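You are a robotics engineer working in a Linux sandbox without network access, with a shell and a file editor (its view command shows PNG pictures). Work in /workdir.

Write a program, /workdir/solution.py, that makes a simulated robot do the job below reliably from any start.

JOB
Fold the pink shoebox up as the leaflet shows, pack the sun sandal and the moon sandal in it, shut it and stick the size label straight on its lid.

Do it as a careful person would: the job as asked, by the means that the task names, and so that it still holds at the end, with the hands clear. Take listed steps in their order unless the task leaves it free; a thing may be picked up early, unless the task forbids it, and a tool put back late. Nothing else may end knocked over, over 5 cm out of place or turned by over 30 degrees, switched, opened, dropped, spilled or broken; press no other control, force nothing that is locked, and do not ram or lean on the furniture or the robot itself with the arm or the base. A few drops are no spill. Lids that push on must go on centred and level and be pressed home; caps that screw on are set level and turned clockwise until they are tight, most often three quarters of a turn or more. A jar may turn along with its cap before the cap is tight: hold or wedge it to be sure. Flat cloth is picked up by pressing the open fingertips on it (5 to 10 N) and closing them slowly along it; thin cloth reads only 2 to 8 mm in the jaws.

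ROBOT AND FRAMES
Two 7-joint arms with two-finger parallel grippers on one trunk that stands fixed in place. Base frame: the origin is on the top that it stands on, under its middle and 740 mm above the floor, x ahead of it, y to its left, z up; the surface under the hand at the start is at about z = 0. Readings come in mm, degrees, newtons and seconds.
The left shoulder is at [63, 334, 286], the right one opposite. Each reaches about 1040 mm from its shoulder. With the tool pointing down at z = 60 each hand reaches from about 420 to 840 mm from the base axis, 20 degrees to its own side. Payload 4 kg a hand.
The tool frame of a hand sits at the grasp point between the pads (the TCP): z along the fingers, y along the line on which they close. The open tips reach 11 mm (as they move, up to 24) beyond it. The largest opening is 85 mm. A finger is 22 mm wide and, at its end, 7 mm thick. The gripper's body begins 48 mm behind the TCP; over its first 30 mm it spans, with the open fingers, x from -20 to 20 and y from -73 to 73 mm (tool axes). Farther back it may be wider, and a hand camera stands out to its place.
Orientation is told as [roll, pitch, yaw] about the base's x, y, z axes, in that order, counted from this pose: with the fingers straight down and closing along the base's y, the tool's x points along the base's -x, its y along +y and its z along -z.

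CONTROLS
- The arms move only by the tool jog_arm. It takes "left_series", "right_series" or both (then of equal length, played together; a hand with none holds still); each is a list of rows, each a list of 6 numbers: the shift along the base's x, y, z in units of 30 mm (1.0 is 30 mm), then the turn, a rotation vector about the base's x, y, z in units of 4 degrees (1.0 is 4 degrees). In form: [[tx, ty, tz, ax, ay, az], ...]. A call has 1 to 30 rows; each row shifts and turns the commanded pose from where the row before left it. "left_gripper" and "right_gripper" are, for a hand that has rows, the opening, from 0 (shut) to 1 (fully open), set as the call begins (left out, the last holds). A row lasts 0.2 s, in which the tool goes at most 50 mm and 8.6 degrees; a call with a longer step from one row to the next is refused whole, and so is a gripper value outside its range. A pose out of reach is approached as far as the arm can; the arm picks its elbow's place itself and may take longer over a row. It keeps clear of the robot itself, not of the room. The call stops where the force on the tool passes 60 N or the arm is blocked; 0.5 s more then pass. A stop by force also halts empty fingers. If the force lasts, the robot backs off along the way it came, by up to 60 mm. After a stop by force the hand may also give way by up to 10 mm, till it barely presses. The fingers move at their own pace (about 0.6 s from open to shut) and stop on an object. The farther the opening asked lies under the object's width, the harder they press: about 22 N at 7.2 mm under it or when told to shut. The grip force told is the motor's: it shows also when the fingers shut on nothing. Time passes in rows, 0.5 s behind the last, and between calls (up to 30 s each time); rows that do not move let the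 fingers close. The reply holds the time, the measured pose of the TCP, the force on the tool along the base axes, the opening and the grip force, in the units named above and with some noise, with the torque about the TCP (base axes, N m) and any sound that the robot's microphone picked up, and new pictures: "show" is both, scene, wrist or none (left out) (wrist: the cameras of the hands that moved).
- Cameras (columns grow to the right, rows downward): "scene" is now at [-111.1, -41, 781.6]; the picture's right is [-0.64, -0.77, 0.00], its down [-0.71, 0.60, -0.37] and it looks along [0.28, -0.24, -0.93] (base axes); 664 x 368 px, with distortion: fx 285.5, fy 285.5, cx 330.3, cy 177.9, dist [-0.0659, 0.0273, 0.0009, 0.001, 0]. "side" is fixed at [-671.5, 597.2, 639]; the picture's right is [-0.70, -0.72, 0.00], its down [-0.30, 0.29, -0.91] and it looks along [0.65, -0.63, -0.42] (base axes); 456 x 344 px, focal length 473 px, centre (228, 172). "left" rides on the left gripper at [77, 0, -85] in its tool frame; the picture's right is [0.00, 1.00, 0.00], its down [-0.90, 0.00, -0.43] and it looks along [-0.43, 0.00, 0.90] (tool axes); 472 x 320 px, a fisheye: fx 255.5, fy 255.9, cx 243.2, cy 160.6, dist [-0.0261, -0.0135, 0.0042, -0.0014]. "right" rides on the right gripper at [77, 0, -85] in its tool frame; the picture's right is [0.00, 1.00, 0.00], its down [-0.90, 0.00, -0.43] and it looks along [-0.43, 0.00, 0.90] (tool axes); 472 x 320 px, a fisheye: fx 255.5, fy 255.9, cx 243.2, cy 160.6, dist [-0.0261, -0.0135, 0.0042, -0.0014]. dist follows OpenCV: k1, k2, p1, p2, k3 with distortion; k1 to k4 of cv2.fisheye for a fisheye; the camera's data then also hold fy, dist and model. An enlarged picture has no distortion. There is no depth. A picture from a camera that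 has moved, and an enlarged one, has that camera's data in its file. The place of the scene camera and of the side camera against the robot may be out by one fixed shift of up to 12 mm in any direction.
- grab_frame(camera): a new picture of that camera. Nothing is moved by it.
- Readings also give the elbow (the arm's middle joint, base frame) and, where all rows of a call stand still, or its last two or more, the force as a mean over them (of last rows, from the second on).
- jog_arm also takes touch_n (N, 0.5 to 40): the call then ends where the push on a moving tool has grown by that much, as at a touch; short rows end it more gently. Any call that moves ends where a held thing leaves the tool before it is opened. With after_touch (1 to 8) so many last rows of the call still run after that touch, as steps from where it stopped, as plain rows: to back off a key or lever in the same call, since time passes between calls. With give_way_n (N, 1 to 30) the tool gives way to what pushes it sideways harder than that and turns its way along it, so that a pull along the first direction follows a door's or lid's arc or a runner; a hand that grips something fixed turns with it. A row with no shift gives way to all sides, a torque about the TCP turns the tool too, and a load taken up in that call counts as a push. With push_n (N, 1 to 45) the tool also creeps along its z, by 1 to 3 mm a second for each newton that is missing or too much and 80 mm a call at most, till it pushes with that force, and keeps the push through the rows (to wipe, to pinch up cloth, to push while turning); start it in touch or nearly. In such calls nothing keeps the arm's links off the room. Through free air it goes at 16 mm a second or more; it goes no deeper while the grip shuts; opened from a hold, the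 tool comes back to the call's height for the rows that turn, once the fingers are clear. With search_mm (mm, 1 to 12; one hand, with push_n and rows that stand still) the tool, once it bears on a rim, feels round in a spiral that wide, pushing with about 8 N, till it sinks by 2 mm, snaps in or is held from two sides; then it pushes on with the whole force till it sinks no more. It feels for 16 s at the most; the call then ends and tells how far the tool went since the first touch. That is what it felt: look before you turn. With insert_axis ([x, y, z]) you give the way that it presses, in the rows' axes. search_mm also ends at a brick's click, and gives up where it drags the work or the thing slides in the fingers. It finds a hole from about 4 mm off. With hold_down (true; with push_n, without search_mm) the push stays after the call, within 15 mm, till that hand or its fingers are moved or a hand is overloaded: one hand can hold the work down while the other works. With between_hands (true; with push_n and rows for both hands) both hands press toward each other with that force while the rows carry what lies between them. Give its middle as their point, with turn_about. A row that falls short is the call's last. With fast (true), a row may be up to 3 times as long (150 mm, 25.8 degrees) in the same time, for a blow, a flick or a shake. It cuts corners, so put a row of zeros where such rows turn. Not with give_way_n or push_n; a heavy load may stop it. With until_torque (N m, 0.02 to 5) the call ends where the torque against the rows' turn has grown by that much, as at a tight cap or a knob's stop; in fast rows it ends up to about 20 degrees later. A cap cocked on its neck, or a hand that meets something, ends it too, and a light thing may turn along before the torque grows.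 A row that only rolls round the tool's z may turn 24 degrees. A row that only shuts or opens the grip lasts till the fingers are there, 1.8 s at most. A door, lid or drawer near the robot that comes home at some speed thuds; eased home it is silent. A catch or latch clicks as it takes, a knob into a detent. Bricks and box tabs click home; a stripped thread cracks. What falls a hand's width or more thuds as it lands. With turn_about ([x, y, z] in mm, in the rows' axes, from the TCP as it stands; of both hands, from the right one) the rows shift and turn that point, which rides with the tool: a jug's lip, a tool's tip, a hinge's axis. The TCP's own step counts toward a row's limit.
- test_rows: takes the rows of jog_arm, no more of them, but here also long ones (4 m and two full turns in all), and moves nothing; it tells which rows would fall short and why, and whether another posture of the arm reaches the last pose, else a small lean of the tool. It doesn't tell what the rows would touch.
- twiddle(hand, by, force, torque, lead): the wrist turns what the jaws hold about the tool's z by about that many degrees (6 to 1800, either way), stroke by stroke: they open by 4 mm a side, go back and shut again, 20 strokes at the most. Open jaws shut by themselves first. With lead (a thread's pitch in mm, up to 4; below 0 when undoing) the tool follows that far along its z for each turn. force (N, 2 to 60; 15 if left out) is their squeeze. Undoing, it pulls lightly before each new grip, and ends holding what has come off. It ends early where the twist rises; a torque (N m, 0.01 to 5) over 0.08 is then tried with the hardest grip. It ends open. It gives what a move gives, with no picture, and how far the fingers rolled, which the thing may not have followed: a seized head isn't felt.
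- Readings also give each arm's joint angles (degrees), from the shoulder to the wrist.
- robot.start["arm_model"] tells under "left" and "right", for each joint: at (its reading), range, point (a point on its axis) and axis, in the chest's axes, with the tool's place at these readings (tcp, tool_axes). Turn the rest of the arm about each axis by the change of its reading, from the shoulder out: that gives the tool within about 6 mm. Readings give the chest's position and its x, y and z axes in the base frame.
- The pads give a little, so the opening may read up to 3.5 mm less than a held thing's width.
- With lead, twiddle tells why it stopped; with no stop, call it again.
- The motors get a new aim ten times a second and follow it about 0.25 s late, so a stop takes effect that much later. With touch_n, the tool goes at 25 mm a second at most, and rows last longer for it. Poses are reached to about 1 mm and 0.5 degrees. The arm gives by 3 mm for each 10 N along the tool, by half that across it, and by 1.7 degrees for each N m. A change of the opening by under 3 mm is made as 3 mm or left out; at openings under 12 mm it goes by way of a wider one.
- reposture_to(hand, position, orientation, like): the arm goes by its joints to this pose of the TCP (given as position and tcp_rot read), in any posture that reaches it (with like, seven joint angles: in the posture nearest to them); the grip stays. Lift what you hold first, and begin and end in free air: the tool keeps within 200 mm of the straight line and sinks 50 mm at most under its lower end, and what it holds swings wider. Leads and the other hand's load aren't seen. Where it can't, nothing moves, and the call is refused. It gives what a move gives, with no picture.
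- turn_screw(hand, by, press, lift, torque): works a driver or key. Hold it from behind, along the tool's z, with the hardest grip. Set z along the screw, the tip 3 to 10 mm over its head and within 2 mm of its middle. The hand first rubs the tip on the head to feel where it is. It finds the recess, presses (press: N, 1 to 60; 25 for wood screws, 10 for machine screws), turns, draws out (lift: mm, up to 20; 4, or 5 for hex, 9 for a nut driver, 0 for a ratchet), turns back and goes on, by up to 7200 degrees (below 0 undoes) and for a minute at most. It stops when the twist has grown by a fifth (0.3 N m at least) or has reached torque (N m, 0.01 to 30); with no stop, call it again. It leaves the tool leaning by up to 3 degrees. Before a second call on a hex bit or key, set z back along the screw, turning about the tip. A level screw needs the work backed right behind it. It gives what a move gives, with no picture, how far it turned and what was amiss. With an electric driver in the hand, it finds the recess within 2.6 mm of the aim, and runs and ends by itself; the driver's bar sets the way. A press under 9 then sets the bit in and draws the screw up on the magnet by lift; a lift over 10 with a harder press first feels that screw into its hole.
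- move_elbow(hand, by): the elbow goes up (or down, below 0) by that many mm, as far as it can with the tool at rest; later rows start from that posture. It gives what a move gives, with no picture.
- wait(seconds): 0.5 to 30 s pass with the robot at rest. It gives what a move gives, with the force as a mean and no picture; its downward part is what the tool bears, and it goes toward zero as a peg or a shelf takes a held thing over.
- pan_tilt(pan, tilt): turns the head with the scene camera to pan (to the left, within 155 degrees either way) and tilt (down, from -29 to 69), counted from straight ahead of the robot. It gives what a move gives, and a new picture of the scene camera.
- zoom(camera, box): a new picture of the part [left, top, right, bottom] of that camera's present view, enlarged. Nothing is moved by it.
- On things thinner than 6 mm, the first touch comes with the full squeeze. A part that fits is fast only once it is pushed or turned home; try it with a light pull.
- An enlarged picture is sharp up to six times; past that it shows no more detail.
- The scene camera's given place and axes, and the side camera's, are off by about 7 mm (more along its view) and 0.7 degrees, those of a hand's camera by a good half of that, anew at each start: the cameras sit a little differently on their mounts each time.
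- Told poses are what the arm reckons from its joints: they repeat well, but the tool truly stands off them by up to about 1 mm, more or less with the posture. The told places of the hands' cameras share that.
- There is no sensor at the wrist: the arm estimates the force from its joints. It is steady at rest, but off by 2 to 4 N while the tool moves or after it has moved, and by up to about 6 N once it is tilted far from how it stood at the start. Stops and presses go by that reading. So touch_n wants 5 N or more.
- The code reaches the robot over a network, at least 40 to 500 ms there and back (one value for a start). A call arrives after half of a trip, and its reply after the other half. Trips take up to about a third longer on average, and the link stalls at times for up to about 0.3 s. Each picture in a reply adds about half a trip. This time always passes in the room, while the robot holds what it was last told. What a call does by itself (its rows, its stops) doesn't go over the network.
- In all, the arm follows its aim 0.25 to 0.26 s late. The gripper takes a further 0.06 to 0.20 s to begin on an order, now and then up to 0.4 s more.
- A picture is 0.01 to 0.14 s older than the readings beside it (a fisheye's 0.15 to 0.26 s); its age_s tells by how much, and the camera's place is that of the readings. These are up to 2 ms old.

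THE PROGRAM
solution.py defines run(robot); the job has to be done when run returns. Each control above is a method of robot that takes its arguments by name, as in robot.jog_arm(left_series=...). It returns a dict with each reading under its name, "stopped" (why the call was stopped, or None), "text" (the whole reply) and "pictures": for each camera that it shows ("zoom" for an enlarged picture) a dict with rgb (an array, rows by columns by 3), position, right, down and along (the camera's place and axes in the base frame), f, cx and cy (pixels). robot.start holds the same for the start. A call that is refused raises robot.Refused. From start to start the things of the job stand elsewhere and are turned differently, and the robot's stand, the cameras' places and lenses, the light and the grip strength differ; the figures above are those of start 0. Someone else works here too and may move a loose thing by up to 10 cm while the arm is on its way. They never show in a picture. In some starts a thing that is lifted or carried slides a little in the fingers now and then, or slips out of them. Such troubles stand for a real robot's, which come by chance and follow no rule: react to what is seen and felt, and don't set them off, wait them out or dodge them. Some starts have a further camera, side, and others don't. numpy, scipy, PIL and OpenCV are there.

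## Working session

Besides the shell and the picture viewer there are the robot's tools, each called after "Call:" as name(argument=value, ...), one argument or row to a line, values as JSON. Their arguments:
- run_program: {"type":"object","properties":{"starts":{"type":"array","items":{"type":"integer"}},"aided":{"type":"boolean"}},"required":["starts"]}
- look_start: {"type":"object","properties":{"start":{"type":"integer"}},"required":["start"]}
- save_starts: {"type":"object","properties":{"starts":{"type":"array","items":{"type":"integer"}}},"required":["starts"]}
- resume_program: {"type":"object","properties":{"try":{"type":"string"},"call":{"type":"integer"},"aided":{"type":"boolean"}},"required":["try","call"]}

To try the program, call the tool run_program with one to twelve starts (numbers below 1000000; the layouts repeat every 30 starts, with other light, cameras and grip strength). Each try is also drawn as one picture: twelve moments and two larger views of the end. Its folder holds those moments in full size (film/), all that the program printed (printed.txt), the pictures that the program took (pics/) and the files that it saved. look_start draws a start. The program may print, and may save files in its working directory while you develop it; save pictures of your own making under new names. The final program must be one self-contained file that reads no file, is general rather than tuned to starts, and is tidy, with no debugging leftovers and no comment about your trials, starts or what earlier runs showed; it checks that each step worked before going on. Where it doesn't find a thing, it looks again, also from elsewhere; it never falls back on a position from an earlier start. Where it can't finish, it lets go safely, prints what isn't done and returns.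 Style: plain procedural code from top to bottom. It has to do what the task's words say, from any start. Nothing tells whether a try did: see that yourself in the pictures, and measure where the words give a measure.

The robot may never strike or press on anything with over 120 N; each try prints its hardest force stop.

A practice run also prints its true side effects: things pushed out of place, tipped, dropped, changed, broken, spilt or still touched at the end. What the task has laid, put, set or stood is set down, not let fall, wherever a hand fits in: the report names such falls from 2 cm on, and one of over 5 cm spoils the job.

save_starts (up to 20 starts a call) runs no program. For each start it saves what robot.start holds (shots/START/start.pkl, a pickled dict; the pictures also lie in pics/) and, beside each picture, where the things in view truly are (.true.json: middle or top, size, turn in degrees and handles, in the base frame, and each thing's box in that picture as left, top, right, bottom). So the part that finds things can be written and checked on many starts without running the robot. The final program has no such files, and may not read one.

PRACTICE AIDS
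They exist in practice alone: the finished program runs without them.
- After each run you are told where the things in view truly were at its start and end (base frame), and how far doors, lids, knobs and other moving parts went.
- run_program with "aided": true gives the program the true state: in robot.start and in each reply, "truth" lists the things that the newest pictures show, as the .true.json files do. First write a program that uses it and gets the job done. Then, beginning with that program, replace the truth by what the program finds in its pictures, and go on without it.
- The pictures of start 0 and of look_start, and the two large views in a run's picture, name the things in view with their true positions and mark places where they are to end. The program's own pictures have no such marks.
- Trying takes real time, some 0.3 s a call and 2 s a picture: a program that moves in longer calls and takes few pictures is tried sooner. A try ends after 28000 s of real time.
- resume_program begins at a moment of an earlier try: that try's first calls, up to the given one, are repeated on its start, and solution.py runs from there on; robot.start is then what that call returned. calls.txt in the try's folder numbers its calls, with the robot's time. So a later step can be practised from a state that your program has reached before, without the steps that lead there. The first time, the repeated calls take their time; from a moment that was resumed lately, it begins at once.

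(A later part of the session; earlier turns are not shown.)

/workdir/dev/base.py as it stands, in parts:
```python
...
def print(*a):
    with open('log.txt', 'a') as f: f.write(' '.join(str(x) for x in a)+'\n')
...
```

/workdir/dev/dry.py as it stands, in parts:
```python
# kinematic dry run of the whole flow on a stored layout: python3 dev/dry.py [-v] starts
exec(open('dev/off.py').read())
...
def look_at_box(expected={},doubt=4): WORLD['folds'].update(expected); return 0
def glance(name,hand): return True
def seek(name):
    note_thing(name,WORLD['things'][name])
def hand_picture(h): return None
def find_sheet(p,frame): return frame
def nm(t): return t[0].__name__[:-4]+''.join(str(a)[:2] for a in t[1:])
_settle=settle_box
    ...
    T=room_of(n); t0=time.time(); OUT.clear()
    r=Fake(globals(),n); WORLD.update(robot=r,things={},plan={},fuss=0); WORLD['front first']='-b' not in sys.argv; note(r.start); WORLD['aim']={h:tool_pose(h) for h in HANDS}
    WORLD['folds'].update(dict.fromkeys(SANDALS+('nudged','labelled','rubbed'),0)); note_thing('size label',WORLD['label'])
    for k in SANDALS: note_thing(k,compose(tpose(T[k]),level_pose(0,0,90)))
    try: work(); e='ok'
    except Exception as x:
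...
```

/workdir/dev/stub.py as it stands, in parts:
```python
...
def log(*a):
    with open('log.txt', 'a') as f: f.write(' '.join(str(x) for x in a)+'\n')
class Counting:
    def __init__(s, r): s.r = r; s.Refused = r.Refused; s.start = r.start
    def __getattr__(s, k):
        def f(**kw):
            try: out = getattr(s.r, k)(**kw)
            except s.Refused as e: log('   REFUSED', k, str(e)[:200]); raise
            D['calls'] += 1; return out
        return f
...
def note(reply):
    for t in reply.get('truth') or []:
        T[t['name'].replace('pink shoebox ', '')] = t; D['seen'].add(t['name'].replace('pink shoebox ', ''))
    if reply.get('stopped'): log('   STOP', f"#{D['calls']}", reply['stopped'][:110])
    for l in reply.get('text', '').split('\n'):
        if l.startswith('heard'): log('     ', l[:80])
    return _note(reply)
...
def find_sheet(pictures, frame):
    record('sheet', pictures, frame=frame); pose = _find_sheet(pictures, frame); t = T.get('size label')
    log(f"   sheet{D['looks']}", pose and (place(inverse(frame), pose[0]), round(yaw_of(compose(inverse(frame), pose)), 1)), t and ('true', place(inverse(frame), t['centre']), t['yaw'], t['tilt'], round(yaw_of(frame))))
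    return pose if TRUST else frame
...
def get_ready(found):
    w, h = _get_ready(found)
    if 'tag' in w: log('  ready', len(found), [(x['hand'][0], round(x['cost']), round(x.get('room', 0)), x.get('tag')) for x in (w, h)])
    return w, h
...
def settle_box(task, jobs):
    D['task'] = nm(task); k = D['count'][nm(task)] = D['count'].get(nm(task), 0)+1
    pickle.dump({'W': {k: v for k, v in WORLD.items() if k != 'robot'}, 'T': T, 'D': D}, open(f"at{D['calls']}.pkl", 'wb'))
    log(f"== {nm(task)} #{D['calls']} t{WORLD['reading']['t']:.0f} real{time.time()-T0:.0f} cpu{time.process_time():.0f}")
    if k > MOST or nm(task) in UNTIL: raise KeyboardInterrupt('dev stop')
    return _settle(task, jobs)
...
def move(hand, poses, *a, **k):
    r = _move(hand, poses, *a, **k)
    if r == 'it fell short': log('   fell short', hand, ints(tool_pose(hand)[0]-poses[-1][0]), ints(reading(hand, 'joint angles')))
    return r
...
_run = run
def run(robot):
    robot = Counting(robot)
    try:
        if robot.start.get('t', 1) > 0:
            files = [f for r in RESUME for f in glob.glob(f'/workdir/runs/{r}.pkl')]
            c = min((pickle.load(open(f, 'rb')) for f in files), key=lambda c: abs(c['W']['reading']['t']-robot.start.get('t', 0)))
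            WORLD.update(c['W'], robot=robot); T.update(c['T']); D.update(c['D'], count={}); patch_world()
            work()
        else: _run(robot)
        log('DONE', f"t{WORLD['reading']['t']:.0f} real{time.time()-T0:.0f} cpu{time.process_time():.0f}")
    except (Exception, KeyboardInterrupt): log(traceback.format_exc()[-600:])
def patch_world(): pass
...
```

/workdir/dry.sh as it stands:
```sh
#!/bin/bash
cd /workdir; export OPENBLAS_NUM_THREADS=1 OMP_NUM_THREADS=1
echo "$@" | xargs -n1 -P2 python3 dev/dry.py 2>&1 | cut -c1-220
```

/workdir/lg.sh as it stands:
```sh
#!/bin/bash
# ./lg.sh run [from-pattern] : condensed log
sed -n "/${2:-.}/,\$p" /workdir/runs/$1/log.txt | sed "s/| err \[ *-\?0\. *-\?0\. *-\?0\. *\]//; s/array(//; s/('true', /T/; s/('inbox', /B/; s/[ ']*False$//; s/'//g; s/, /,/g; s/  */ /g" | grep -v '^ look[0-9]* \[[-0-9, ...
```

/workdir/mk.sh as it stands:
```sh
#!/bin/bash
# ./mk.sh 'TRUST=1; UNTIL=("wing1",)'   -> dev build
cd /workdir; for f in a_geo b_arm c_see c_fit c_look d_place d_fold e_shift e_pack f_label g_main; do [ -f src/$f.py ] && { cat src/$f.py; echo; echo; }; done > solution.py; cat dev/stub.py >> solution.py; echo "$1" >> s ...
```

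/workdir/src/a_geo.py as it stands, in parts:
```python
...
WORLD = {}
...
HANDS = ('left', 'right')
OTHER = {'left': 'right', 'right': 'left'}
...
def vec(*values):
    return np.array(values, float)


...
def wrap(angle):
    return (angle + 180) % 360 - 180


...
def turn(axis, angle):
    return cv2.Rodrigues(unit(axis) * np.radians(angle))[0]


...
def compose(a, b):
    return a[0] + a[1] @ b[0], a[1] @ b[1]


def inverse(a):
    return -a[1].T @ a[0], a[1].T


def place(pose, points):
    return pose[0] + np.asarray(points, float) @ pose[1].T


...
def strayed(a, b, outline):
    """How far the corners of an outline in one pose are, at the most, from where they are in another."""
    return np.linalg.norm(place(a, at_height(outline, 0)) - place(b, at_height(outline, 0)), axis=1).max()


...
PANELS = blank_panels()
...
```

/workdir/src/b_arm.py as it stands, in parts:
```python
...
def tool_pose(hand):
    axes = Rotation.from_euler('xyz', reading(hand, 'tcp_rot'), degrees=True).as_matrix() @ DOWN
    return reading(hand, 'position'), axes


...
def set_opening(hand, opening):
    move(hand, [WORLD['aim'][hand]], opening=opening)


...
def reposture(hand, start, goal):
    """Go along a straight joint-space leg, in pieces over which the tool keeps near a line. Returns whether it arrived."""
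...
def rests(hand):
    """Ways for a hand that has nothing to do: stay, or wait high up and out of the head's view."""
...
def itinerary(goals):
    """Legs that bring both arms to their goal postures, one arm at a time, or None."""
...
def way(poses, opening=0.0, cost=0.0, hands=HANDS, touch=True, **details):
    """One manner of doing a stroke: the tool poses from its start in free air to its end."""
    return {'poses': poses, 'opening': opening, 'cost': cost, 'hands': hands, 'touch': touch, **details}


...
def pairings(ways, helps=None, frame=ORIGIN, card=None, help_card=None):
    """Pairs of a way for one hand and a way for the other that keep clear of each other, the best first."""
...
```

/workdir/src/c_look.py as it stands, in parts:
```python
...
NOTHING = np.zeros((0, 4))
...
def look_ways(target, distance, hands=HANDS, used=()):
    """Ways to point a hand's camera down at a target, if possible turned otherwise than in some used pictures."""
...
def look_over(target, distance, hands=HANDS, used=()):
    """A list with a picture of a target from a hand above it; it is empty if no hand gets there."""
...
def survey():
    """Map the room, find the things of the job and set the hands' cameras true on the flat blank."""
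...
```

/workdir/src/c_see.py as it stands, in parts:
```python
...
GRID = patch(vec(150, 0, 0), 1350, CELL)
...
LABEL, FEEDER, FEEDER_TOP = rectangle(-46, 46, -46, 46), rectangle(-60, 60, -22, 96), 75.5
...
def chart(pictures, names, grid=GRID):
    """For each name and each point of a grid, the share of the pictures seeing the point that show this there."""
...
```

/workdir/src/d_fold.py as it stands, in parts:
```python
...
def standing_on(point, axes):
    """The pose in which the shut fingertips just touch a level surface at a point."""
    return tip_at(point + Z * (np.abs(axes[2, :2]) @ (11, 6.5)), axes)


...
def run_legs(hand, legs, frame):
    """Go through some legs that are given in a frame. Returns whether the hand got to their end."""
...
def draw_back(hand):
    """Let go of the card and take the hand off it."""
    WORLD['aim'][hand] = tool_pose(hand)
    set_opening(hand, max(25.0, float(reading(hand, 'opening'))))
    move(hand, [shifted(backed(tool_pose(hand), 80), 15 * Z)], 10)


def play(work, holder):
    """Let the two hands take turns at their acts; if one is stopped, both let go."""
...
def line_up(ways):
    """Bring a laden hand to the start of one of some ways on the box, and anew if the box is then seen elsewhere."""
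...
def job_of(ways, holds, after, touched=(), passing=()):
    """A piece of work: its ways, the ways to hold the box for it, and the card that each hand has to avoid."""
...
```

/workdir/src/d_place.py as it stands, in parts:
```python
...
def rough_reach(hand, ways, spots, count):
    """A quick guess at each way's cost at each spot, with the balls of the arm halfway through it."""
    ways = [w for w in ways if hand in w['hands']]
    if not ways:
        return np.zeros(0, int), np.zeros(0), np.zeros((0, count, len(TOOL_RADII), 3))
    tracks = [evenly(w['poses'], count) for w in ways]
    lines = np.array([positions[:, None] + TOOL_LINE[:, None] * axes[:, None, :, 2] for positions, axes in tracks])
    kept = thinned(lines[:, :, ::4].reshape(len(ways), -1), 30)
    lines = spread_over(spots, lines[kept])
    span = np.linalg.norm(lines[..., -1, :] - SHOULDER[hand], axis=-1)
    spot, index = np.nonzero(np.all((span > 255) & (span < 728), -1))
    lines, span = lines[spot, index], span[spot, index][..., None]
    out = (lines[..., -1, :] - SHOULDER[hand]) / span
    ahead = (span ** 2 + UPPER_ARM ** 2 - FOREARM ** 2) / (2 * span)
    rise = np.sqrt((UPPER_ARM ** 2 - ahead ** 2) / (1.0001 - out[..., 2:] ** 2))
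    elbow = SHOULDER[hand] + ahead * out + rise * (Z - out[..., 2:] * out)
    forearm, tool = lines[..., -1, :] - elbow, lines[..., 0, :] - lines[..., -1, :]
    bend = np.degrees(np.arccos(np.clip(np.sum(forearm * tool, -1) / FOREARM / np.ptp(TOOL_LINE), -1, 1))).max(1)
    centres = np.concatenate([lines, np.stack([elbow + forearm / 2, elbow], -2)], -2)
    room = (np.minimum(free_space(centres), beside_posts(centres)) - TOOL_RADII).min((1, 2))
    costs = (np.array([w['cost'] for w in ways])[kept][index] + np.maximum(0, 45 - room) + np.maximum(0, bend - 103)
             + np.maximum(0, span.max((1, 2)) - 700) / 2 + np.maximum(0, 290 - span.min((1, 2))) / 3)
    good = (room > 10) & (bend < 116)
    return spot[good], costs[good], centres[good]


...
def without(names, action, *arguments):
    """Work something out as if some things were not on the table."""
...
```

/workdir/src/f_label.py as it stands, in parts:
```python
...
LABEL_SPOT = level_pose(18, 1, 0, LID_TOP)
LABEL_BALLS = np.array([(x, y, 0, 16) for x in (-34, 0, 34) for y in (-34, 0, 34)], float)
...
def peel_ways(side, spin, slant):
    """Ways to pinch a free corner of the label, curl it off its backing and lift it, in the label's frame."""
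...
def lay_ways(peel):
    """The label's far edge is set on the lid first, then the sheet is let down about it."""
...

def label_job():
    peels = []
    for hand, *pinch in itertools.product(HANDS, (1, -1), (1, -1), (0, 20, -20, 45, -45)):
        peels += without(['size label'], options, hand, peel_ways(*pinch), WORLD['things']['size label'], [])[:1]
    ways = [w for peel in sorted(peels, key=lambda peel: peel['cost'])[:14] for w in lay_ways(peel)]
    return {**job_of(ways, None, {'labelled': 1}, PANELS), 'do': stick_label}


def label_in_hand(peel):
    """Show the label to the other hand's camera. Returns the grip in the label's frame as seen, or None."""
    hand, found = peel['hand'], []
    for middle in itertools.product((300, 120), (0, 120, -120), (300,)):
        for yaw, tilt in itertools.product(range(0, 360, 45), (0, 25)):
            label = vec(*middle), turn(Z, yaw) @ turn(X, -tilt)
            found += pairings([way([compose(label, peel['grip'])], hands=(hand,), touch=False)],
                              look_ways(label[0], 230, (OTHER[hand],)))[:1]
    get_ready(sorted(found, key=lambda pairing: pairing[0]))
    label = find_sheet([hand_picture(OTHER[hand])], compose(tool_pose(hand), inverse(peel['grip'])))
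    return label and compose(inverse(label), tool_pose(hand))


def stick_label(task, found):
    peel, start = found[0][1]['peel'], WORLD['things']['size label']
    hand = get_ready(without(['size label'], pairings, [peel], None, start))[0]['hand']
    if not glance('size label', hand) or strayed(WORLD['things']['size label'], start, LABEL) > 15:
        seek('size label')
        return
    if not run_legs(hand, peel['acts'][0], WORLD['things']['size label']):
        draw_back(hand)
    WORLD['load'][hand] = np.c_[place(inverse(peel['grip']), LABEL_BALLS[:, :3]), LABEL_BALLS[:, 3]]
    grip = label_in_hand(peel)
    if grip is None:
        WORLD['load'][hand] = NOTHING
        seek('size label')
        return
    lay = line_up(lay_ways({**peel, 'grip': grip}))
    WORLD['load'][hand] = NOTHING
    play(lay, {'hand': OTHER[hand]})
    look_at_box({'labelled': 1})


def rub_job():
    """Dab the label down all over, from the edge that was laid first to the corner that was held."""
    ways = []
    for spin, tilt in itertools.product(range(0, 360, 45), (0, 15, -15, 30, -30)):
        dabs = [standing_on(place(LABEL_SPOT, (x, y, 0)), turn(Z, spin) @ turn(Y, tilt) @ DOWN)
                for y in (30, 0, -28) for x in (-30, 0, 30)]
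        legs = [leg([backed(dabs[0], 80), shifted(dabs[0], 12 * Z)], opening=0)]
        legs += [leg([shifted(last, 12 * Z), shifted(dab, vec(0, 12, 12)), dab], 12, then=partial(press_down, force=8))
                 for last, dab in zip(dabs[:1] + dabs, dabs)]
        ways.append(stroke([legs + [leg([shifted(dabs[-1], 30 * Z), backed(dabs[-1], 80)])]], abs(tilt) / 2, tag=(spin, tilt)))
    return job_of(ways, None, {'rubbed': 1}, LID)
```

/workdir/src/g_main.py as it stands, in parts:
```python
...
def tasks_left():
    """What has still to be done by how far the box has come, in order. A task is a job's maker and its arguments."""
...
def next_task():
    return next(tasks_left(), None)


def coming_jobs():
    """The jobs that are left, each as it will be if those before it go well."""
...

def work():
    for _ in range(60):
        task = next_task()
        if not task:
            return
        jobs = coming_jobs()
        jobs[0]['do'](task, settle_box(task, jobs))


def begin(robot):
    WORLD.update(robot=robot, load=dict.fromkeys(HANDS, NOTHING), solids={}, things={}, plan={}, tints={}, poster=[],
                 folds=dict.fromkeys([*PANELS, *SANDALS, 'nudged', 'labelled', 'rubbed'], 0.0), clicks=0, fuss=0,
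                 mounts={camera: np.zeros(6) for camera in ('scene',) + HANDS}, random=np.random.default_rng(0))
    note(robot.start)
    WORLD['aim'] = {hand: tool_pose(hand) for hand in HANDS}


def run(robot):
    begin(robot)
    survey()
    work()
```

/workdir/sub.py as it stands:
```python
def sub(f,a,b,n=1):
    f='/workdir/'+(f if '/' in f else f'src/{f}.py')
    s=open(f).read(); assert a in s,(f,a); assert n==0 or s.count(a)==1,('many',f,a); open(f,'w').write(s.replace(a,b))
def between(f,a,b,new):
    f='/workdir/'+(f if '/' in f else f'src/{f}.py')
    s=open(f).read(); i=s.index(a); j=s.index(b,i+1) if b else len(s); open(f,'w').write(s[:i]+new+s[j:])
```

```bash
cd /workdir && python3 - <<'EOF'
from sub import *
between('g_main','def work():','def begin(robot):','''def work():
    """Do one task after another; what is next follows each time from how the box is seen to be."""
    tries = {}
    while task := next_task():
        tries[task] = tries.get(task, 0) + 1
        if tries[task] > 6:
            raise RuntimeError('a step does not come off, however often it is tried')
        try:
            jobs = coming_jobs()
            jobs[0]['do'](task, settle_box(task, jobs))
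        except (RuntimeError, WORLD['robot'].Refused) as trouble:
            print(f'Trying again: {trouble}.')
            WORLD['aim'] = {hand: tool_pose(hand) for hand in HANDS}


def clear_hands():
    """Set down what is still held and take both hands well away from the work."""
    for hand in HANDS:
        WORLD['aim'][hand] = pose = tool_pose(hand)
        if len(WORLD['load'][hand]):
            move(hand, [(pose[0] * (1, 1, 0), pose[1])], 5, touch_n=8)
            WORLD['load'][hand] = NOTHING
            set_opening(hand, 60)
            move(hand, [pose], 15)
    for pair in itertools.product(*(rests(hand)[1:4] for hand in HANDS)):
        legs = itinerary({rest['hand']: rest['joints'] for rest in pair})
        if legs is not None and all(reposture(*part) for part in legs):
            return


''')
between('g_main','def run(robot):',None,'''def run(robot):
    begin(robot)
    try:
        survey()
        work()
    except (RuntimeError, robot.Refused) as trouble:
        steps = (' '.join([maker.__name__[:-4].replace('_', ' '), *map(str, details)]) for maker, *details in tasks_left())
        print(f'Stopped: {trouble}. Not done: {", ".join(steps)}.')
    if 'table' in WORLD:
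        clear_hands()
''')
sub('b_arm',"    ways = [w for w in ways if hand in w['hands']]\n    if not ways:\n        return []\n    count",
"    ways = [w for w in ways if w['hands'] == (hand,) or hand in w['hands'] and not len(WORLD['load'][hand])]\n    if not ways:\n        return []\n    count")
between('f_label','def label_job():','def rub_job():','''def label_job():
    peels = [WORLD['peel']] if WORLD['peel'] else [
        peel for hand, *pinch in itertools.product(HANDS, (1, -1), (1, -1), (0, 20, -20, 45, -45))
        for peel in without(['size label'], options, hand, peel_ways(*pinch), WORLD['things']['size label'], [])[:1]]
    ways = [w for peel in sorted(peels, key=lambda peel: peel['cost'])[:14] for w in lay_ways(peel)]
    return {**job_of(ways, None, {'labelled': 1}, PANELS), 'do': lay_label if WORLD['peel'] else peel_label}


def label_in_hand(peel):
    """Show the label to the other hand's camera, near the box. Returns the peel with the grip as seen, or None."""
    hand, found = peel['hand'], []
    for middle in (WORLD['box'][0] + 200 * Z, vec(300, 0, 300), vec(300, 150, 300), vec(300, -150, 300), vec(150, 0, 300)):
        for yaw, tilt in itertools.product(range(0, 360, 45), (0, 25)):
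            label = middle, WORLD['box'][1] @ turn(Z, yaw) @ turn(X, -tilt)
            found += pairings([way([compose(label, peel['grip'])], 0, abs(wrap(yaw)) / 4, (hand,), False)],
                              look_ways(middle, 230, (OTHER[hand],)))[:1]
        if len(found) > 2:
            break
    for skipped in range(2):
        get_ready(sorted(found, key=lambda pairing: pairing[0])[skipped:])
        label = find_sheet([hand_picture(OTHER[hand])], compose(tool_pose(hand), inverse(peel['grip'])))
        if label:
            return {**peel, 'grip': compose(inverse(label), tool_pose(hand))}
    return None


def peel_label(task, found):
    peel, start = found[0][1]['peel'], WORLD['things']['size label']
    hand = get_ready(without(['size label'], pairings, [peel], None, start))[0]['hand']
    if not glance('size label', hand) or strayed(WORLD['things']['size label'], start, LABEL) > 15:
        seek('size label')
        return
    if not run_legs(hand, peel['acts'][0], WORLD['things']['size label']):
        draw_back(hand)
    WORLD['load'][hand] = np.c_[place(inverse(peel['grip']), LABEL_BALLS[:, :3]), LABEL_BALLS[:, 3]]
    WORLD['peel'] = peel
    WORLD['peel'] = label_in_hand(peel)
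    if not WORLD['peel']:
        WORLD['load'][hand] = NOTHING
        seek('size label')


def lay_label(task, found):
    lay = line_up(lay_ways(WORLD['peel']))
    WORLD['load'][lay['hand']], WORLD['peel'] = NOTHING, None
    play(lay, {'hand': OTHER[lay['hand']]})
    look_at_box()
    spot = compose(WORLD['box'], LABEL_SPOT)
    label = find_sheet(look_over(spot[0], 230), spot)
    if not label:
        raise RuntimeError('the label is not on the lid')
    WORLD['folds']['labelled'], WORLD['label spot'] = 1, compose(inverse(WORLD['box']), label)


''')
sub('f_label',"standing_on(place(LABEL_SPOT, (x, y, 0))","standing_on(place(WORLD['label spot'], (x, y, 0))")
sub('g_main',"clicks=0, fuss=0,","clicks=0, fuss=0,\n                 peel=None,")
sub('g_main',"    note(robot.start)\n","    WORLD['label spot'] = LABEL_SPOT\n    note(robot.start)\n")
sub('dev/dry.py',"WORLD.update(robot=r,","WORLD['label spot']=LABEL_SPOT; WORLD.update(robot=r,peel=None,")
sub('dev/dry.py',"def hand_picture(h): return None","def hand_picture(h): return None\ndef chart(*a): return [np.zeros(GRID.shape[:2])]\n")
EOF
python3 - <<'EOF'
import re
s=open('/workdir/dev/dry.py').read()
s=s.replace("def chart(*a): return [np.zeros(GRID.shape[:2])]\n","_chart=chart\ndef chart(p,*a): return [np.zeros(GRID.shape[:2])] if p[0] is None else _chart(p,*a)")
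s=s.replace("try: work(); e='ok'","try: work(); clear_hands(); e='ok'")
open('/workdir/dev/dry.py','w').write(s)
s=open('/workdir/dev/stub.py').read()
s=s.replace("class Counting:","def print(*a): log('PRINT', *a)\nclass Counting:")
s=s.replace("            work()\n","            work(); clear_hands()\n")
open('/workdir/dev/stub.py','w').write(s)
EOF
./dry.sh 1 3
```

```text
3 ok F P P D D D 25 33 71 14 16 11 10 33 15 21 17 56 16 42 13 19 9 17 8 F 29 29 1 t855 cpu53
1 ok F P P D D 29 34 52 48 39 F S 20 10 40 51 F S 23 51 46 17 31 F S 15 63 8 14 11 11 12 1 t859 cpu65
```

```bash
cd /workdir && ./mk.sh 'TRUST=1; MOST=4'
```

```text
(no output)
```

Call:
run_program(
  starts=[1,5],
  aided=true,
)

```text
start 1: the program ran to its end; ended at 372 s after 175 calls; force stops 0; side effects: none; picture: runs/060_start1/film.png
truly, at the start (base frame, mm): pink shoebox middle [233.0, -439.0, 1.0], turned -37.0 degrees; sun sandal middle [34.0, -117.0, 14.0], turned -53.0 degrees; pink shoebox inside top [236.0, -436.0, 2.0], turned -37.0 degrees; moon sandal middle [160.0, -142.0, 14.0], turned -43.0 degrees; size label middle [514.0, -546.0, 75.0], turned -55.0 degrees; leaflet middle [502.0, -64.0, 133.0], turned -51.0 degrees; pink shoebox right wall top middle [360.0, -535.0, 1.0], turned to 0.0 degrees (shut 90.0, open 0.0); pink shoebox right outer wall middle [331.0, -513.0, 1.0], turned to -0.0 degrees (shut 90.0, open 0.0); pink shoebox right inner wall middle [388.0, -557.0, 1.0], turned to 0.0 degrees (shut 90.0, open 0.0); pink shoebox right back ear middle [379.0, -433.0, 1.0], turned to 0.0 degrees (shut 90.0, open 0.0); label feeder middle [545.0, -525.0, 38.0], turned -55.0 degrees; pink shoebox right front ear middle [267.0, -581.0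, 1.0], turned to -0.0 degrees (shut 90.0, open 0.0); pink shoebox tuck flap middle [400.0, -219.0, 1.0], turned to -0.0 degrees (shut 90.0, open 0.0); pink shoebox right lid wing middle [431.0, -353.0, 1.0], turned to 0.0 degrees (shut 90.0, open 0.0); pink shoebox back wall middle [290.0, -364.0, 1.0], turned to -0.0 degrees (shut 90.0, open 0.0); pink shoebox front wall middle [177.0, -514.0, 1.0], turned to 0.0 degrees (shut 90.0, open 0.0)
truly, at the end (base frame, mm): pink shoebox middle [233.0, -439.0, 1.0], turned -37.0 degrees; sun sandal middle [43.0, -184.0, 14.0], turned -56.0 degrees; pink shoebox inside top [236.0, -436.0, 2.0], turned -37.0 degrees; moon sandal middle [254.0, 121.0, 14.0], turned -69.0 degrees; size label middle [514.0, -546.0, 75.0], turned -55.0 degrees; pink shoebox tuck flap middle [400.0, -219.0, 1.0], turned to -0.0 degrees (shut 90.0, open 0.0); pink shoebox right lid wing middle [431.0, -353.0, 1.0], turned to 0.0 degrees (shut 90.0, open 0.0); pink shoebox lid middle [346.0, -290.0, 1.0], turned to -0.0 degrees (shut 90.0, open 0.0); leaflet middle [502.0, -64.0, 133.0], turned -51.0 degrees; pink shoebox left lid wing middle [262.0, -225.0, 1.0], turned to 0.0 degrees (shut 90.0, open 0.0); pink shoebox back wall middle [290.0, -364.0, 1.0], turned to -0.0 degrees (shut 90.0, open 0.0); pink shoebox right back ear middle [379.0, -433.0, 1.0], turned to 0.0 degrees (shut 90.0, open 0.0); pink shoebox left back ear middle [199.0, -297.0, 1.0], turned to 0.0 degrees (shut 90.0, open 0.0); label feeder middle [545.0, -525.0, 38.0], turned -55.0 degrees; pink shoebox right outer wall middle [331.0, -513.0, 1.0], turned to -0.0 degrees (shut 90.0, open 0.0); pink shoebox right wall top middle [360.0, -535.0, 1.0], turned to 0.0 degrees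 (shut 90.0, open 0.0)
truly, parts that move: pink shoebox right wall top turns from 90 (shut) to 0 (open) degrees: 0 at the start, 0 to 0 on the way, 0 at the end; pink shoebox right outer wall turns from 90 (shut) to 0 (open) degrees: -0 at the start, -0 to -0 on the way, -0 at the end; pink shoebox right inner wall turns from 90 (shut) to 0 (open) degrees: 0 at the start, 0 to 0 on the way, 0 at the end; pink shoebox right back ear turns from 90 (shut) to 0 (open) degrees: 0 at the start, 0 to 0 on the way, 0 at the end; pink shoebox right front ear turns from 90 (shut) to 0 (open) degrees: -0 at the start, -0 to -0 on the way, -0 at the end; pink shoebox tuck flap turns from 90 (shut) to 0 (open) degrees: -0 at the start, -0 to -0 on the way, -0 at the end; pink shoebox right lid wing turns from 90 (shut) to 0 (open) degrees: 0 at the start, 0 to 0 on the way, 0 at the end; pink shoebox back wall turns from 90 (shut) to 0 (open) degrees: -0 at the start, -0 to -0 on the way, -0 at the end

start 5: the program ran to its end; ended at 265 s after 116 calls; force stops 0; side effects: none; picture: runs/060_start5/film.png
truly, at the start (base frame, mm): pink shoebox middle [270.0, -400.0, 1.0], turned -24.0 degrees; sun sandal middle [291.0, -60.0, 14.0], turned 99.0 degrees; pink shoebox inside top [271.0, -396.0, 2.0], turned -24.0 degrees; moon sandal middle [152.0, -174.0, 14.0], turned -40.0 degrees; size label middle [596.0, -519.0, 75.0], turned -71.0 degrees; leaflet middle [611.0, -85.0, 133.0], turned -48.0 degrees; pink shoebox tuck flap middle [383.0, -148.0, 1.0], turned to -0.0 degrees (shut 90.0, open 0.0); pink shoebox lid middle [346.0, -229.0, 1.0], turned to 0.0 degrees (shut 90.0, open 0.0); pink shoebox right lid wing middle [443.0, -272.0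, 1.0], turned to 0.0 degrees (shut 90.0, open 0.0); pink shoebox left lid wing middle [250.0, -185.0, 1.0], turned to 0.0 degrees (shut 90.0, open 0.0); pink shoebox right wall top middle [414.0, -465.0, 1.0], turned to 0.0 degrees (shut 90.0, open 0.0); pink shoebox right inner wall middle [447.0, -480.0, 1.0], turned to 0.0 degrees (shut 90.0, open 0.0); pink shoebox right outer wall middle [381.0, -450.0, 1.0], turned to -0.0 degrees (shut 90.0, open 0.0); pink shoebox right back ear middle [410.0, -362.0, 1.0], turned to 0.0 degrees (shut 90.0, open 0.0); pink shoebox right front ear middle [335.0, -530.0, 1.0], turned to -0.0 degrees (shut 90.0, open 0.0); pink shoebox back wall middle [308.0, -314.0, 1.0], turned to -0.0 degrees (shut 90.0, open 0.0)
truly, at the end (base frame, mm): pink shoebox middle [308.0, -349.0, 1.0], turned -2.0 degrees; sun sandal middle [345.0, 111.0, 14.0], turned -91.0 degrees; pink shoebox inside top [308.0, -345.0, 2.0], turned -2.0 degrees; moon sandal middle [152.0, -29.0, 14.0], turned -56.0 degrees; size label middle [596.0, -519.0, 75.0], turned -71.0 degrees; pink shoebox front wall middle [306.0, -405.0, 34.0], turned to 96.2 degrees (shut 90.0, open 0.0); pink shoebox back wall middle [312.0, -255.0, 1.0], turned to 0.0 degrees (shut 90.0, open 0.0); pink shoebox right front ear middle [411.0, -427.0, 35.0], turned to -41.1 degrees (shut 90.0, open 0.0); pink shoebox lid middle [316.0, -162.0, 1.0], turned to -0.0 degrees (shut 90.0, open 0.0); pink shoebox left back ear middle [199.0, -252.0, 1.0], turned to 0.1 degrees (shut 90.0, open 0.0); pink shoebox right back ear middle [424.0, -261.0, 1.0], turned to 0.0 degrees (shut 90.0, open 0.0); pink shoebox left front ear middle [199.0, -418.0, 35.0], turned to -41.1 degrees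 (shut 90.0, open 0.0); pink shoebox right outer wall middle [430.0, -354.0, 1.0], turned to 0.0 degrees (shut 90.0, open 0.0); pink shoebox left lid wing middle [210.0, -156.0, 1.0], turned to 0.1 degrees (shut 90.0, open 0.0); pink shoebox right lid wing middle [421.0, -165.0, 1.0], turned to 0.1 degrees (shut 90.0, open 0.0); pink shoebox left outer wall middle [186.0, -344.0, 1.0], turned to -0.0 degrees (shut 90.0, open 0.0)
truly, parts that move: pink shoebox tuck flap turns from 90 (shut) to 0 (open) degrees: -0 at the start, -0 to -0 on the way, 0 at the end; pink shoebox lid turns from 90 (shut) to 0 (open) degrees: 0 at the start, 0 to 0 on the way, -0 at the end; pink shoebox right lid wing turns from 90 (shut) to 0 (open) degrees: 0 at the start, 0 to 0.1 on the way, 0.1 at the end; pink shoebox left lid wing turns from 90 (shut) to 0 (open) degrees: 0 at the start, 0 to 0.1 on the way, 0.1 at the end; pink shoebox right wall top turns from 90 (shut) to 0 (open) degrees: 0 at the start, -0.2 to 0 on the way, -0.1 at the end; pink shoebox right inner wall turns from 90 (shut) to 0 (open) degrees: 0 at the start, 0 to 0.3 on the way, 0.2 at the end; pink shoebox right outer wall turns from 90 (shut) to 0 (open) degrees: -0 at the start, -0 to -0 on the way, 0 at the end; pink shoebox right back ear turns from 90 (shut) to 0 (open) degrees: 0 at the start, 0 to 0 on the way, 0 at the end
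```

```bash
cd /workdir; ./lg.sh 060_start1 . 200; echo; ./lg.sh 060_start5 . 200
```

```text
 guess shoebox [240,-440,-36] T[233,-439,1,-37,0])
 find1 shoebox [240,-440,-36] T[233,-439,1,-37,0])
 look3 [233,-439,-37] | err [ 0.5 -0.3 -0.3] 
 blank3 [233,-439,-37] | err [ 0.5 -0.3 -0.2] 
 guess size label [515,-545,-58] T[514,-546,75,-55,0])
 find4 size label [515,-545,-56] T[514,-546,75,-55,0])
 guess sun sandal [40,-120,36] T[34,-117,14,37,0]) B[-354,136,14])
 find5 sun sandal [32,-116,36] T[34,-117,14,37,0]) B[-354,136,14])
 guess moon sandal [160,-145,54] T[160,-142,14,47,0]) B[-238,193,14])
 find6 moon sandal [160,-143,48] T[160,-142,14,47,0]) B[-238,193,14])
== front_wall #41 t97 real83 cpu15
 plan_spots [[300,-368,11],[286,-244,-50],[325,-308,-45],[359,-364,-29]]
 ready 3 [(l,52,19,(0,-15)),(r,2,0,None)]
 find7 sun sandal [30,-118,32] T[34,-117,14,37,0]) B[-354,136,14])
 find8 sun sandal [38,-182,28] T[43,-184,14,34,0]) B[-306,88,14])
 ready 6 [(l,4,38,(0,0)),(r,2,0,None)]
 find9 moon sandal [158,-145,48] T[160,-142,14,47,0]) B[-238,193,14])
 ready 6 [(l,22,37,(0,0)),(r,2,0,None)]
 find10 moon sandal [253,121,22] T[254,121,14,21,0]) B[-322,459,14])
 slide_box (False,[[233,-440,-37],[300,-368,11]])
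 ready 27 [(l,10,35,([ 55. ,280. , 1.6]),1,0,0)),(r,2,0,None)]
 look11 [233,-439,-37] | err [ 0.5 -0.3 -0.3] 
 look12 [233,-439,-37] | err [ 0.8 1.1 -0.2] 
 drag_box (True,[300,-368,11])
 slide_box (False,[[234,-439,-37],[300,-368,11]])
 ready 47 [(l,5,34,([ 55. ,280. , 1.6]),1,0,0)),(r,10,0,None)]
 look13 [233,-439,-37] | err [ 0.8 1.1 -0.2] 
 look14 [233,-439,-37] | err [ 0.9 0.9 -0.4] 
 drag_box (True,[300,-368,11])
 slide_box (False,[[234,-439,-37],[300,-368,11]])
 ready 43 [(l,7,32,([ 55. ,280. , 1.6]),1,0,0)),(r,10,0,None)]
 look15 [233,-439,-37] | err [ 0.9 0.9 -0.4] 
 look16 [233,-439,-37] | err [ 1.1 0.8 -0.2] 
 drag_box (True,[300,-368,11])
 slide_box (False,[[234,-439,-37],[300,-368,11]])
 ready 32 [(l,5,34,([ 55. ,280. , 1.6]),1,0,0)),(r,10,0,None)]
 look17 [233,-439,-37] | err [ 1.1 0.8 -0.2] 
 look18 [233,-439,-37] | err [ 0.6 0.8 -0.4] 
 drag_box (True,[300,-368,11])
 slide_box (False,[[234,-439,-37],[300,-368,11]])
 ready 49 [(l,5,34,([ 55. ,280. , 1.6]),1,0,0)),(r,10,0,None)]
 look19 [233,-439,-37] | err [ 0.6 0.8 -0.4] 
 look20 [233,-439,-37] | err [ 0.8 0.9 -0.2] 
 drag_box (True,[300,-368,11])
 slide_box (False,[[234,-439,-37],[300,-368,11]])
 ready 48 [(l,5,34,([ 55. ,280. , 1.6]),1,0,0)),(r,10,0,None)]
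 look21 [233,-439,-37] | err [ 0.8 0.9 -0.2] 
 look22 [233,-439,-37] | err [ 0.9 0.8 -0.4] 
 drag_box (True,[300,-368,11])
 slide_box (False,[[234,-439,-37],[300,-368,11]])
 ready 49 [(l,5,34,([ 55. ,280. , 1.6]),1,0,0)),(r,10,0,None)]
 look23 [233,-439,-37] | err [ 0.9 0.8 -0.4] 
 look24 [233,-439,-37] | err [ 1.1 0.9 -0.3] 
 drag_box (True,[300,-368,11])
 slide_box (False,[[234,-439,-37],[300,-368,11]])
 ready 41 [(l,8,31,([ 55. ,280. , 1.6]),1,0,0)),(r,10,0,None)]
 look25 [233,-439,-37] | err [ 1.1 0.9 -0.3] 
 look26 [233,-439,-37] | err [ 0.9 0.9 -0.4] 
 drag_box (True,[300,-368,11])
 slide_box (False,[[234,-439,-37],[300,-368,11]])
 ready 41 [(l,5,34,([ 55. ,280. , 1.6]),1,0,0)),(r,10,0,None)]
 look27 [233,-439,-37] | err [ 0.9 0.9 -0.4] 
 look28 [233,-439,-37] | err [ 1. 0.9 -0.3] 
 drag_box (True,[300,-368,11])
 slide_box (False,[[234,-439,-37],[300,-368,11]])
 ready 48 [(l,5,34,([ 55. ,280. , 1.6]),1,0,0)),(r,10,0,None)]
 look29 [233,-439,-37] | err [ 1. 0.9 -0.3] 
 look30 [233,-439,-37] | err [ 0.7 0.9 -0.4] 
 drag_box (True,[300,-368,11])
 slide_box (False,[[234,-439,-37],[300,-368,11]])
 ready 51 [(l,5,34,([ 55. ,280. , 1.6]),1,0,0)),(r,10,0,None)]
 look31 [233,-439,-37] | err [ 0.7 0.9 -0.4] 
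 look32 [233,-439,-37] | err [ 1.1 0.8 -0.2] 
 drag_box (True,[300,-368,11])
 slide_box (False,[[234,-439,-37],[300,-368,11]])
 ready 46 [(l,5,34,([ 55. ,280. , 1.6]),1,0,0)),(r,10,0,None)]
 look33 [233,-439,-37] | err [ 1.1 0.8 -0.2] 
 look34 [233,-439,-37] | err [ 1.1 0.9 -0.4] 
 drag_box (True,[300,-368,11])
PRINT Trying again: the box does not come to a place where the hands can work on it.
ution.py",line 2340,in run
 work()
 ~~~~^^
 File "solution.py",line 2305,in work
 jobs[0][do](task,settle_box(task,jobs))
 ~~~~~~~~~~^^^^^^^^^^^^
 File "solution.py",line 2442,in settle_box
 pickle.dump({W: {k: v for k,v in WORLD.items() if k != robot},T: T,D: D},open(f"at{D[calls]}.pkl",wb))
 ~~~~~~~~~~~^^^^^^^^^^^^^^^^^^^^^^^^^^^^^^^^^^^^^^^^^^^^^^^^^^^^^^^^^^^^^^^^^^^^^^^^^^^^^^^^^^^^^^^^^^^^^^^^^^^^^^^^^^^^
_pickle.PicklingError: Cant pickle <function front_wall_job at 0x7f501e290fe0>: import of module <run_path> failed


 guess shoebox [270,-400,-24] T[270,-400,1,-24,0])
 find1 shoebox [270,-400,-24] T[270,-400,1,-24,0])
 look3 [270,-400,-24] | err [-0.7 -0.7 -0.1] 
 blank3 [270,-400,-24] | err [-0.7 -0.7 -0.3] 
 guess size label [590,-520,-70] T[596,-519,75,-71,0])
 find4 size label [594,-518,-70] T[596,-519,75,-71,0])
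 guess sun sandal [290,-65,8] T[291,-60,14,189,0]) B[-120,319,14])
 find5 sun sandal [292,-63,6] T[291,-60,14,189,0]) B[-120,319,14])
 guess moon sandal [155,-175,46] T[152,-174,14,50,0]) B[-200,158,14])
 find6 moon sandal [153,-177,48] T[152,-174,14,50,0]) B[-200,158,14])
== front_wall #41 t108 real91 cpu17
 plan_spots [[333,-342,2],[341,-297,-61],[394,-347,-29]]
 ready 6 [(l,8,65,(180,0)),(r,0,0,None)]
 find7 sun sandal [292,-63,6] T[291,-60,14,189,0]) B[-120,319,14])
 ready 6 [(l,16,57,(180,0)),(r,0,0,None)]
 find8 sun sandal [343,114,-2] T[345,111,14,-1,0]) B[-141,497,14])
 ready 6 [(l,11,46,(0,15)),(r,0,0,None)]
 find9 moon sandal [153,-175,48] T[152,-174,14,50,0]) B[-200,158,14])
 STOP #61 stopped in row 5 (left hand): the held thing left the tool; the commanded pose is now the measured one
 ready 6 [(l,28,30,(0,15)),(r,0,0,None)]
 find10 moon sandal [151,-171,56] T[153,-174,14,54,0]) B[-199,159,14])
 ready 6 [(l,9,49,(0,15)),(r,0,0,None)]
 find11 moon sandal [155,-173,54] T[153,-174,14,54,0]) B[-199,159,14])
 ready 6 [(l,27,19,(0,15)),(r,0,0,None)]
 find12 moon sandal [152,-31,34] T[152,-29,14,34,0]) B[-260,290,14])
 slide_box (False,[[269,-400,-24],[333,-342,2]])
 ready 12 [(r,16,38,([195. ,-25. , 1.6]),-1,-15,-30)),(l,0,0,None)]
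 look13 [270,-400,-24] | err [-0.5 -0.1 0.4] 
 look14 [338,-338,-9] | err [-0.3 0.3 0.3] 
 drag_box (True,[333,-342,2])
 slide_box (False,[[338,-338,-9],[333,-342,2]])
 ready 21 [(l,3,45,([-55. ,280. , 1.6]),-1,-15,0)),(r,7,0,None)]
 look15 [338,-338,-9] | err [0.8 0.3 0.2] 
 look16 [307,-349,-3] | err [ 1.5 0.3 -0.1] 
 drag_box (True,[333,-342,2])
 ready 40 [(r,14,49,(1,12)),(l,8,45,((0,35),270,-40))]
 look17 [307,-349,-3] | err [-0.2 -0.7 -0.1] 
 look18 [308,-349,-2] front=96 fe+=-41 fe-=-41 | err [-0.7 -0.3 0.1] 
ution.py",line 2340,in run
 work()
 ~~~~^^
 File "solution.py",line 2305,in work
 jobs[0][do](task,settle_box(task,jobs))
 ~~~~~~~~~~^^^^^^^^^^^^
 File "solution.py",line 2442,in settle_box
 pickle.dump({W: {k: v for k,v in WORLD.items() if k != robot},T: T,D: D},open(f"at{D[calls]}.pkl",wb))
 ~~~~~~~~~~~^^^^^^^^^^^^^^^^^^^^^^^^^^^^^^^^^^^^^^^^^^^^^^^^^^^^^^^^^^^^^^^^^^^^^^^^^^^^^^^^^^^^^^^^^^^^^^^^^^^^^^^^^^^^
_pickle.PicklingError: Cant pickle <function front_wall_job at 0x7f9559ce4fe0>: import of module <run_path> failed
```

```bash
cd /workdir && sed -n 72,100p runs/060_start1/calls.txt | cut -c1-260; sed -n 84,104p runs/060_start5/calls.txt | cut -c1-200
```

```text
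72 168.2 s zoom
73 172.9 s reposture_to
74 173.0 s grab_frame
75 179.9 s reposture_to
76 179.9 s grab_frame
77 181.6 s reposture_to
78 184.5 s reposture_to
79 184.5 s grab_frame
80 184.6 s grab_frame
81 184.7 s zoom
82 190.2 s reposture_to
83 190.3 s grab_frame
84 197.2 s reposture_to
85 197.2 s grab_frame
86 199.0 s reposture_to
87 201.9 s reposture_to
88 201.9 s grab_frame
89 202.1 s grab_frame
90 202.1 s zoom
91 207.7 s reposture_to
92 207.8 s grab_frame
93 214.7 s reposture_to
94 214.7 s grab_frame
95 216.6 s reposture_to
96 219.6 s reposture_to
97 219.6 s grab_frame
98 219.7 s grab_frame
99 219.8 s zoom
100 225.3 s reposture_to
84 210.3 s jog_arm
85 210.4 s grab_frame
86 210.5 s grab_frame
87 210.7 s zoom
88 214.7 s reposture_to
89 218.6 s reposture_to
90 218.6 s grab_frame
91 218.8 s grab_frame
92 218.9 s zoom
93 220.6 s jog_arm
94 222.8 s jog_arm
95 224.8 s jog_arm
96 226.8 s jog_arm
97 226.9 s grab_frame
98 227.0 s grab_frame
99 227.2 s zoom
100 231.9 s reposture_to
101 235.1 s reposture_to
102 235.2 s grab_frame
103 235.4 s grab_frame
104 235.5 s zoom
```

View /workdir/runs/060_start1/film.png

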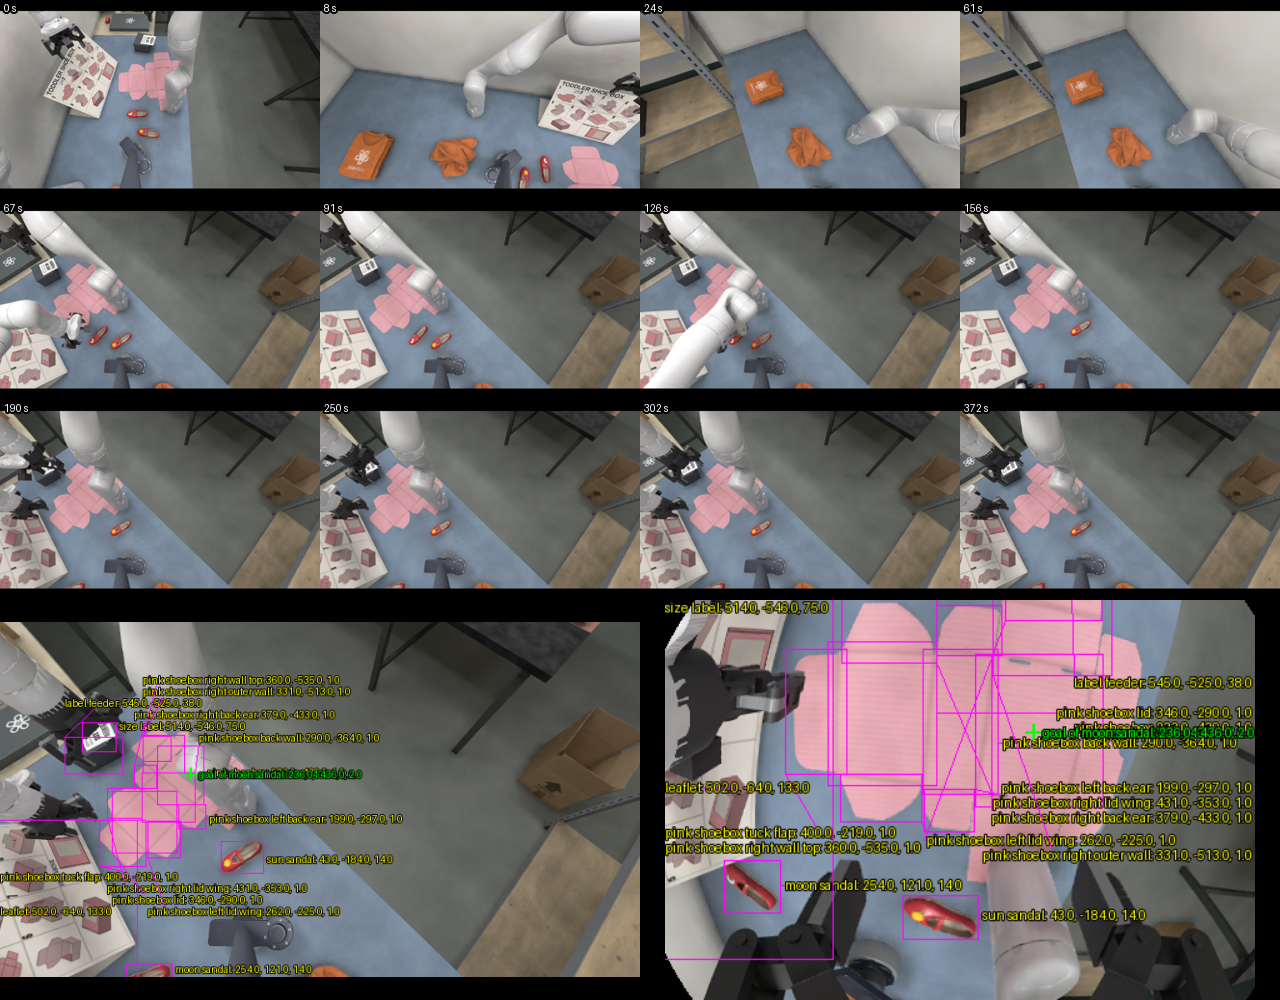

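```bash
cd /workdir && cat dev/fit.py; python3 dev/fit.py 060_start1 -v 11 | cut -c1-200 | head -20
```

```text
# replay the recorded looks: python3 dev/fit.py run [-v] [show ids]
exec(open('dev/off.py').read())
def short(n): return n if isinstance(n, str) else ''.join(w[0] for w in n[0].split())+'+-'[n[1] < 0]
run=sys.argv[1]; V='-v' in sys.argv; show=[int(a) for a in sys.argv[2:] if a.isdigit()]; tiles=[]; doubts=None; E=[]; F=[]; cpu=0
for f in sorted(glob.glob(f'runs/{run}/look*.pkl')):
    i=int(f[-7:-4])
    if show and i>max(show): break
    if pickle.load(open(f,'rb'))['kind'] not in('box','blank'): continue
    t=time.time(); L,P=look(run,i)
    if doubts is not None: WORLD['doubts']=doubts
    if run.startswith('059') and L['kind']=='box':
        f_,s_=WORLD['folds'],L['args'][0]
        if f_['front']!=s_['front']: f_.update({('front ear',1):-28,('front ear',-1):-28})
        for s in (1,-1):
            if f_['outer',s]==90!=s_['outer',s]: f_.update(dict.fromkeys(['front','back',('front ear',s),('back ear',s)],90))
    ok=fit_blank(P) if L['kind']=='blank' else fit_box(P,*L['args']); doubts=WORLD['doubts']; t=time.time()-t; cpu+=t
    box,folds=L['true'] or (WORLD['box'],{}); e=compose(inverse(box),WORLD['box']); e=vec(*e[0][:2],yaw_of(e)); sd=WORLD.get('sd',np.zeros(40)); E.append(e)
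    d={k:WORLD['folds'][k]-v for k,v in folds.items()}
    for s in (1,-1):
        if ('rim',s) in d and ('inner',s) in d: d['inner',s]+=d['rim',s]
        d.pop(('rim',s),0)
    F+=list(d.values()); bad=' '.join(f'{short(k)}{v:+.0f}({sd[3+FOLDS.index(k)]:.0f})' for k,v in d.items() if abs(v)>5)
    if V or not ok or bad or np.abs(e*(1,1,2)).max()>2 or i in show: print(i,L['task'],'' if ok else 'FAIL',e,'sd',sd[:3],f"mis{WORLD['misfit']:.3f} {t:.1f}s",bad)
    if L['kind']=='blank': print('mounts',*WORLD['mounts'].values())
    if i in show:
        for p in P:
            im=p['rgb'].copy(); im[p['card']==0]//=2; im=overlay(p,WORLD['box'],WORLD['folds'],im=im)
            if (p['card']>0).sum()>500:
                v=sampled(p); far=cast(shape_of(present_state(WORLD['folds'])),v[0],v[1])[1]; w=(far<5000)!=(v[2]>0)
                for q,c in zip(project(p,v[0]+100*v[1][w]),v[2][w]): cv2.circle(im,tuple(q.round().astype(int).tolist()),1,(255,255,0) if c>0 else (0,0,255),-1)
            tiles.append(cv2.resize(im,(574,320)) if p['camera']=='scene' else im)
print('rms',np.sqrt(np.mean(np.square(E),0)).round(2),'mean',np.mean(E,0),'fold rms %.2f'%np.sqrt(np.mean(np.square(F))),'n',len(E),'cpu %.0f'%cpu,'mounts',*WORLD['mounts'].values())
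if tiles: sheet(tiles,3)
2 survey  [ 0.5 -0.3 -0.3] sd [0.8 0.8 0.3] mis0.013 0.2s 
mounts [0. 0. 0. 0. 0. 0.] [-0.  -0.6 -3.5  0.1  0.   0. ] [ 0.6 -2.8  2.6  0.2  0.1  0.1]
3 survey  [ 0.5 -0.3 -0.3] sd [0.8 0.8 0.3] mis0.014 0.2s 
11 front_wall FAIL [ 0.5 -0.3 -0.3] sd [0. 0. 0.] mis0.086 0.2s 
rms [0.5 0.3 0.3] mean [ 0.5 -0.3 -0.3] fold rms 0.06 n 3 cpu 1 mounts [0. 0. 0. 0. 0. 0.] [-0.  -0.6 -3.7  0.1  0.   0. ] [ 0.6 -3.2  2.7  0.1  0.1  0.1]
(320, 1722, 3)
```

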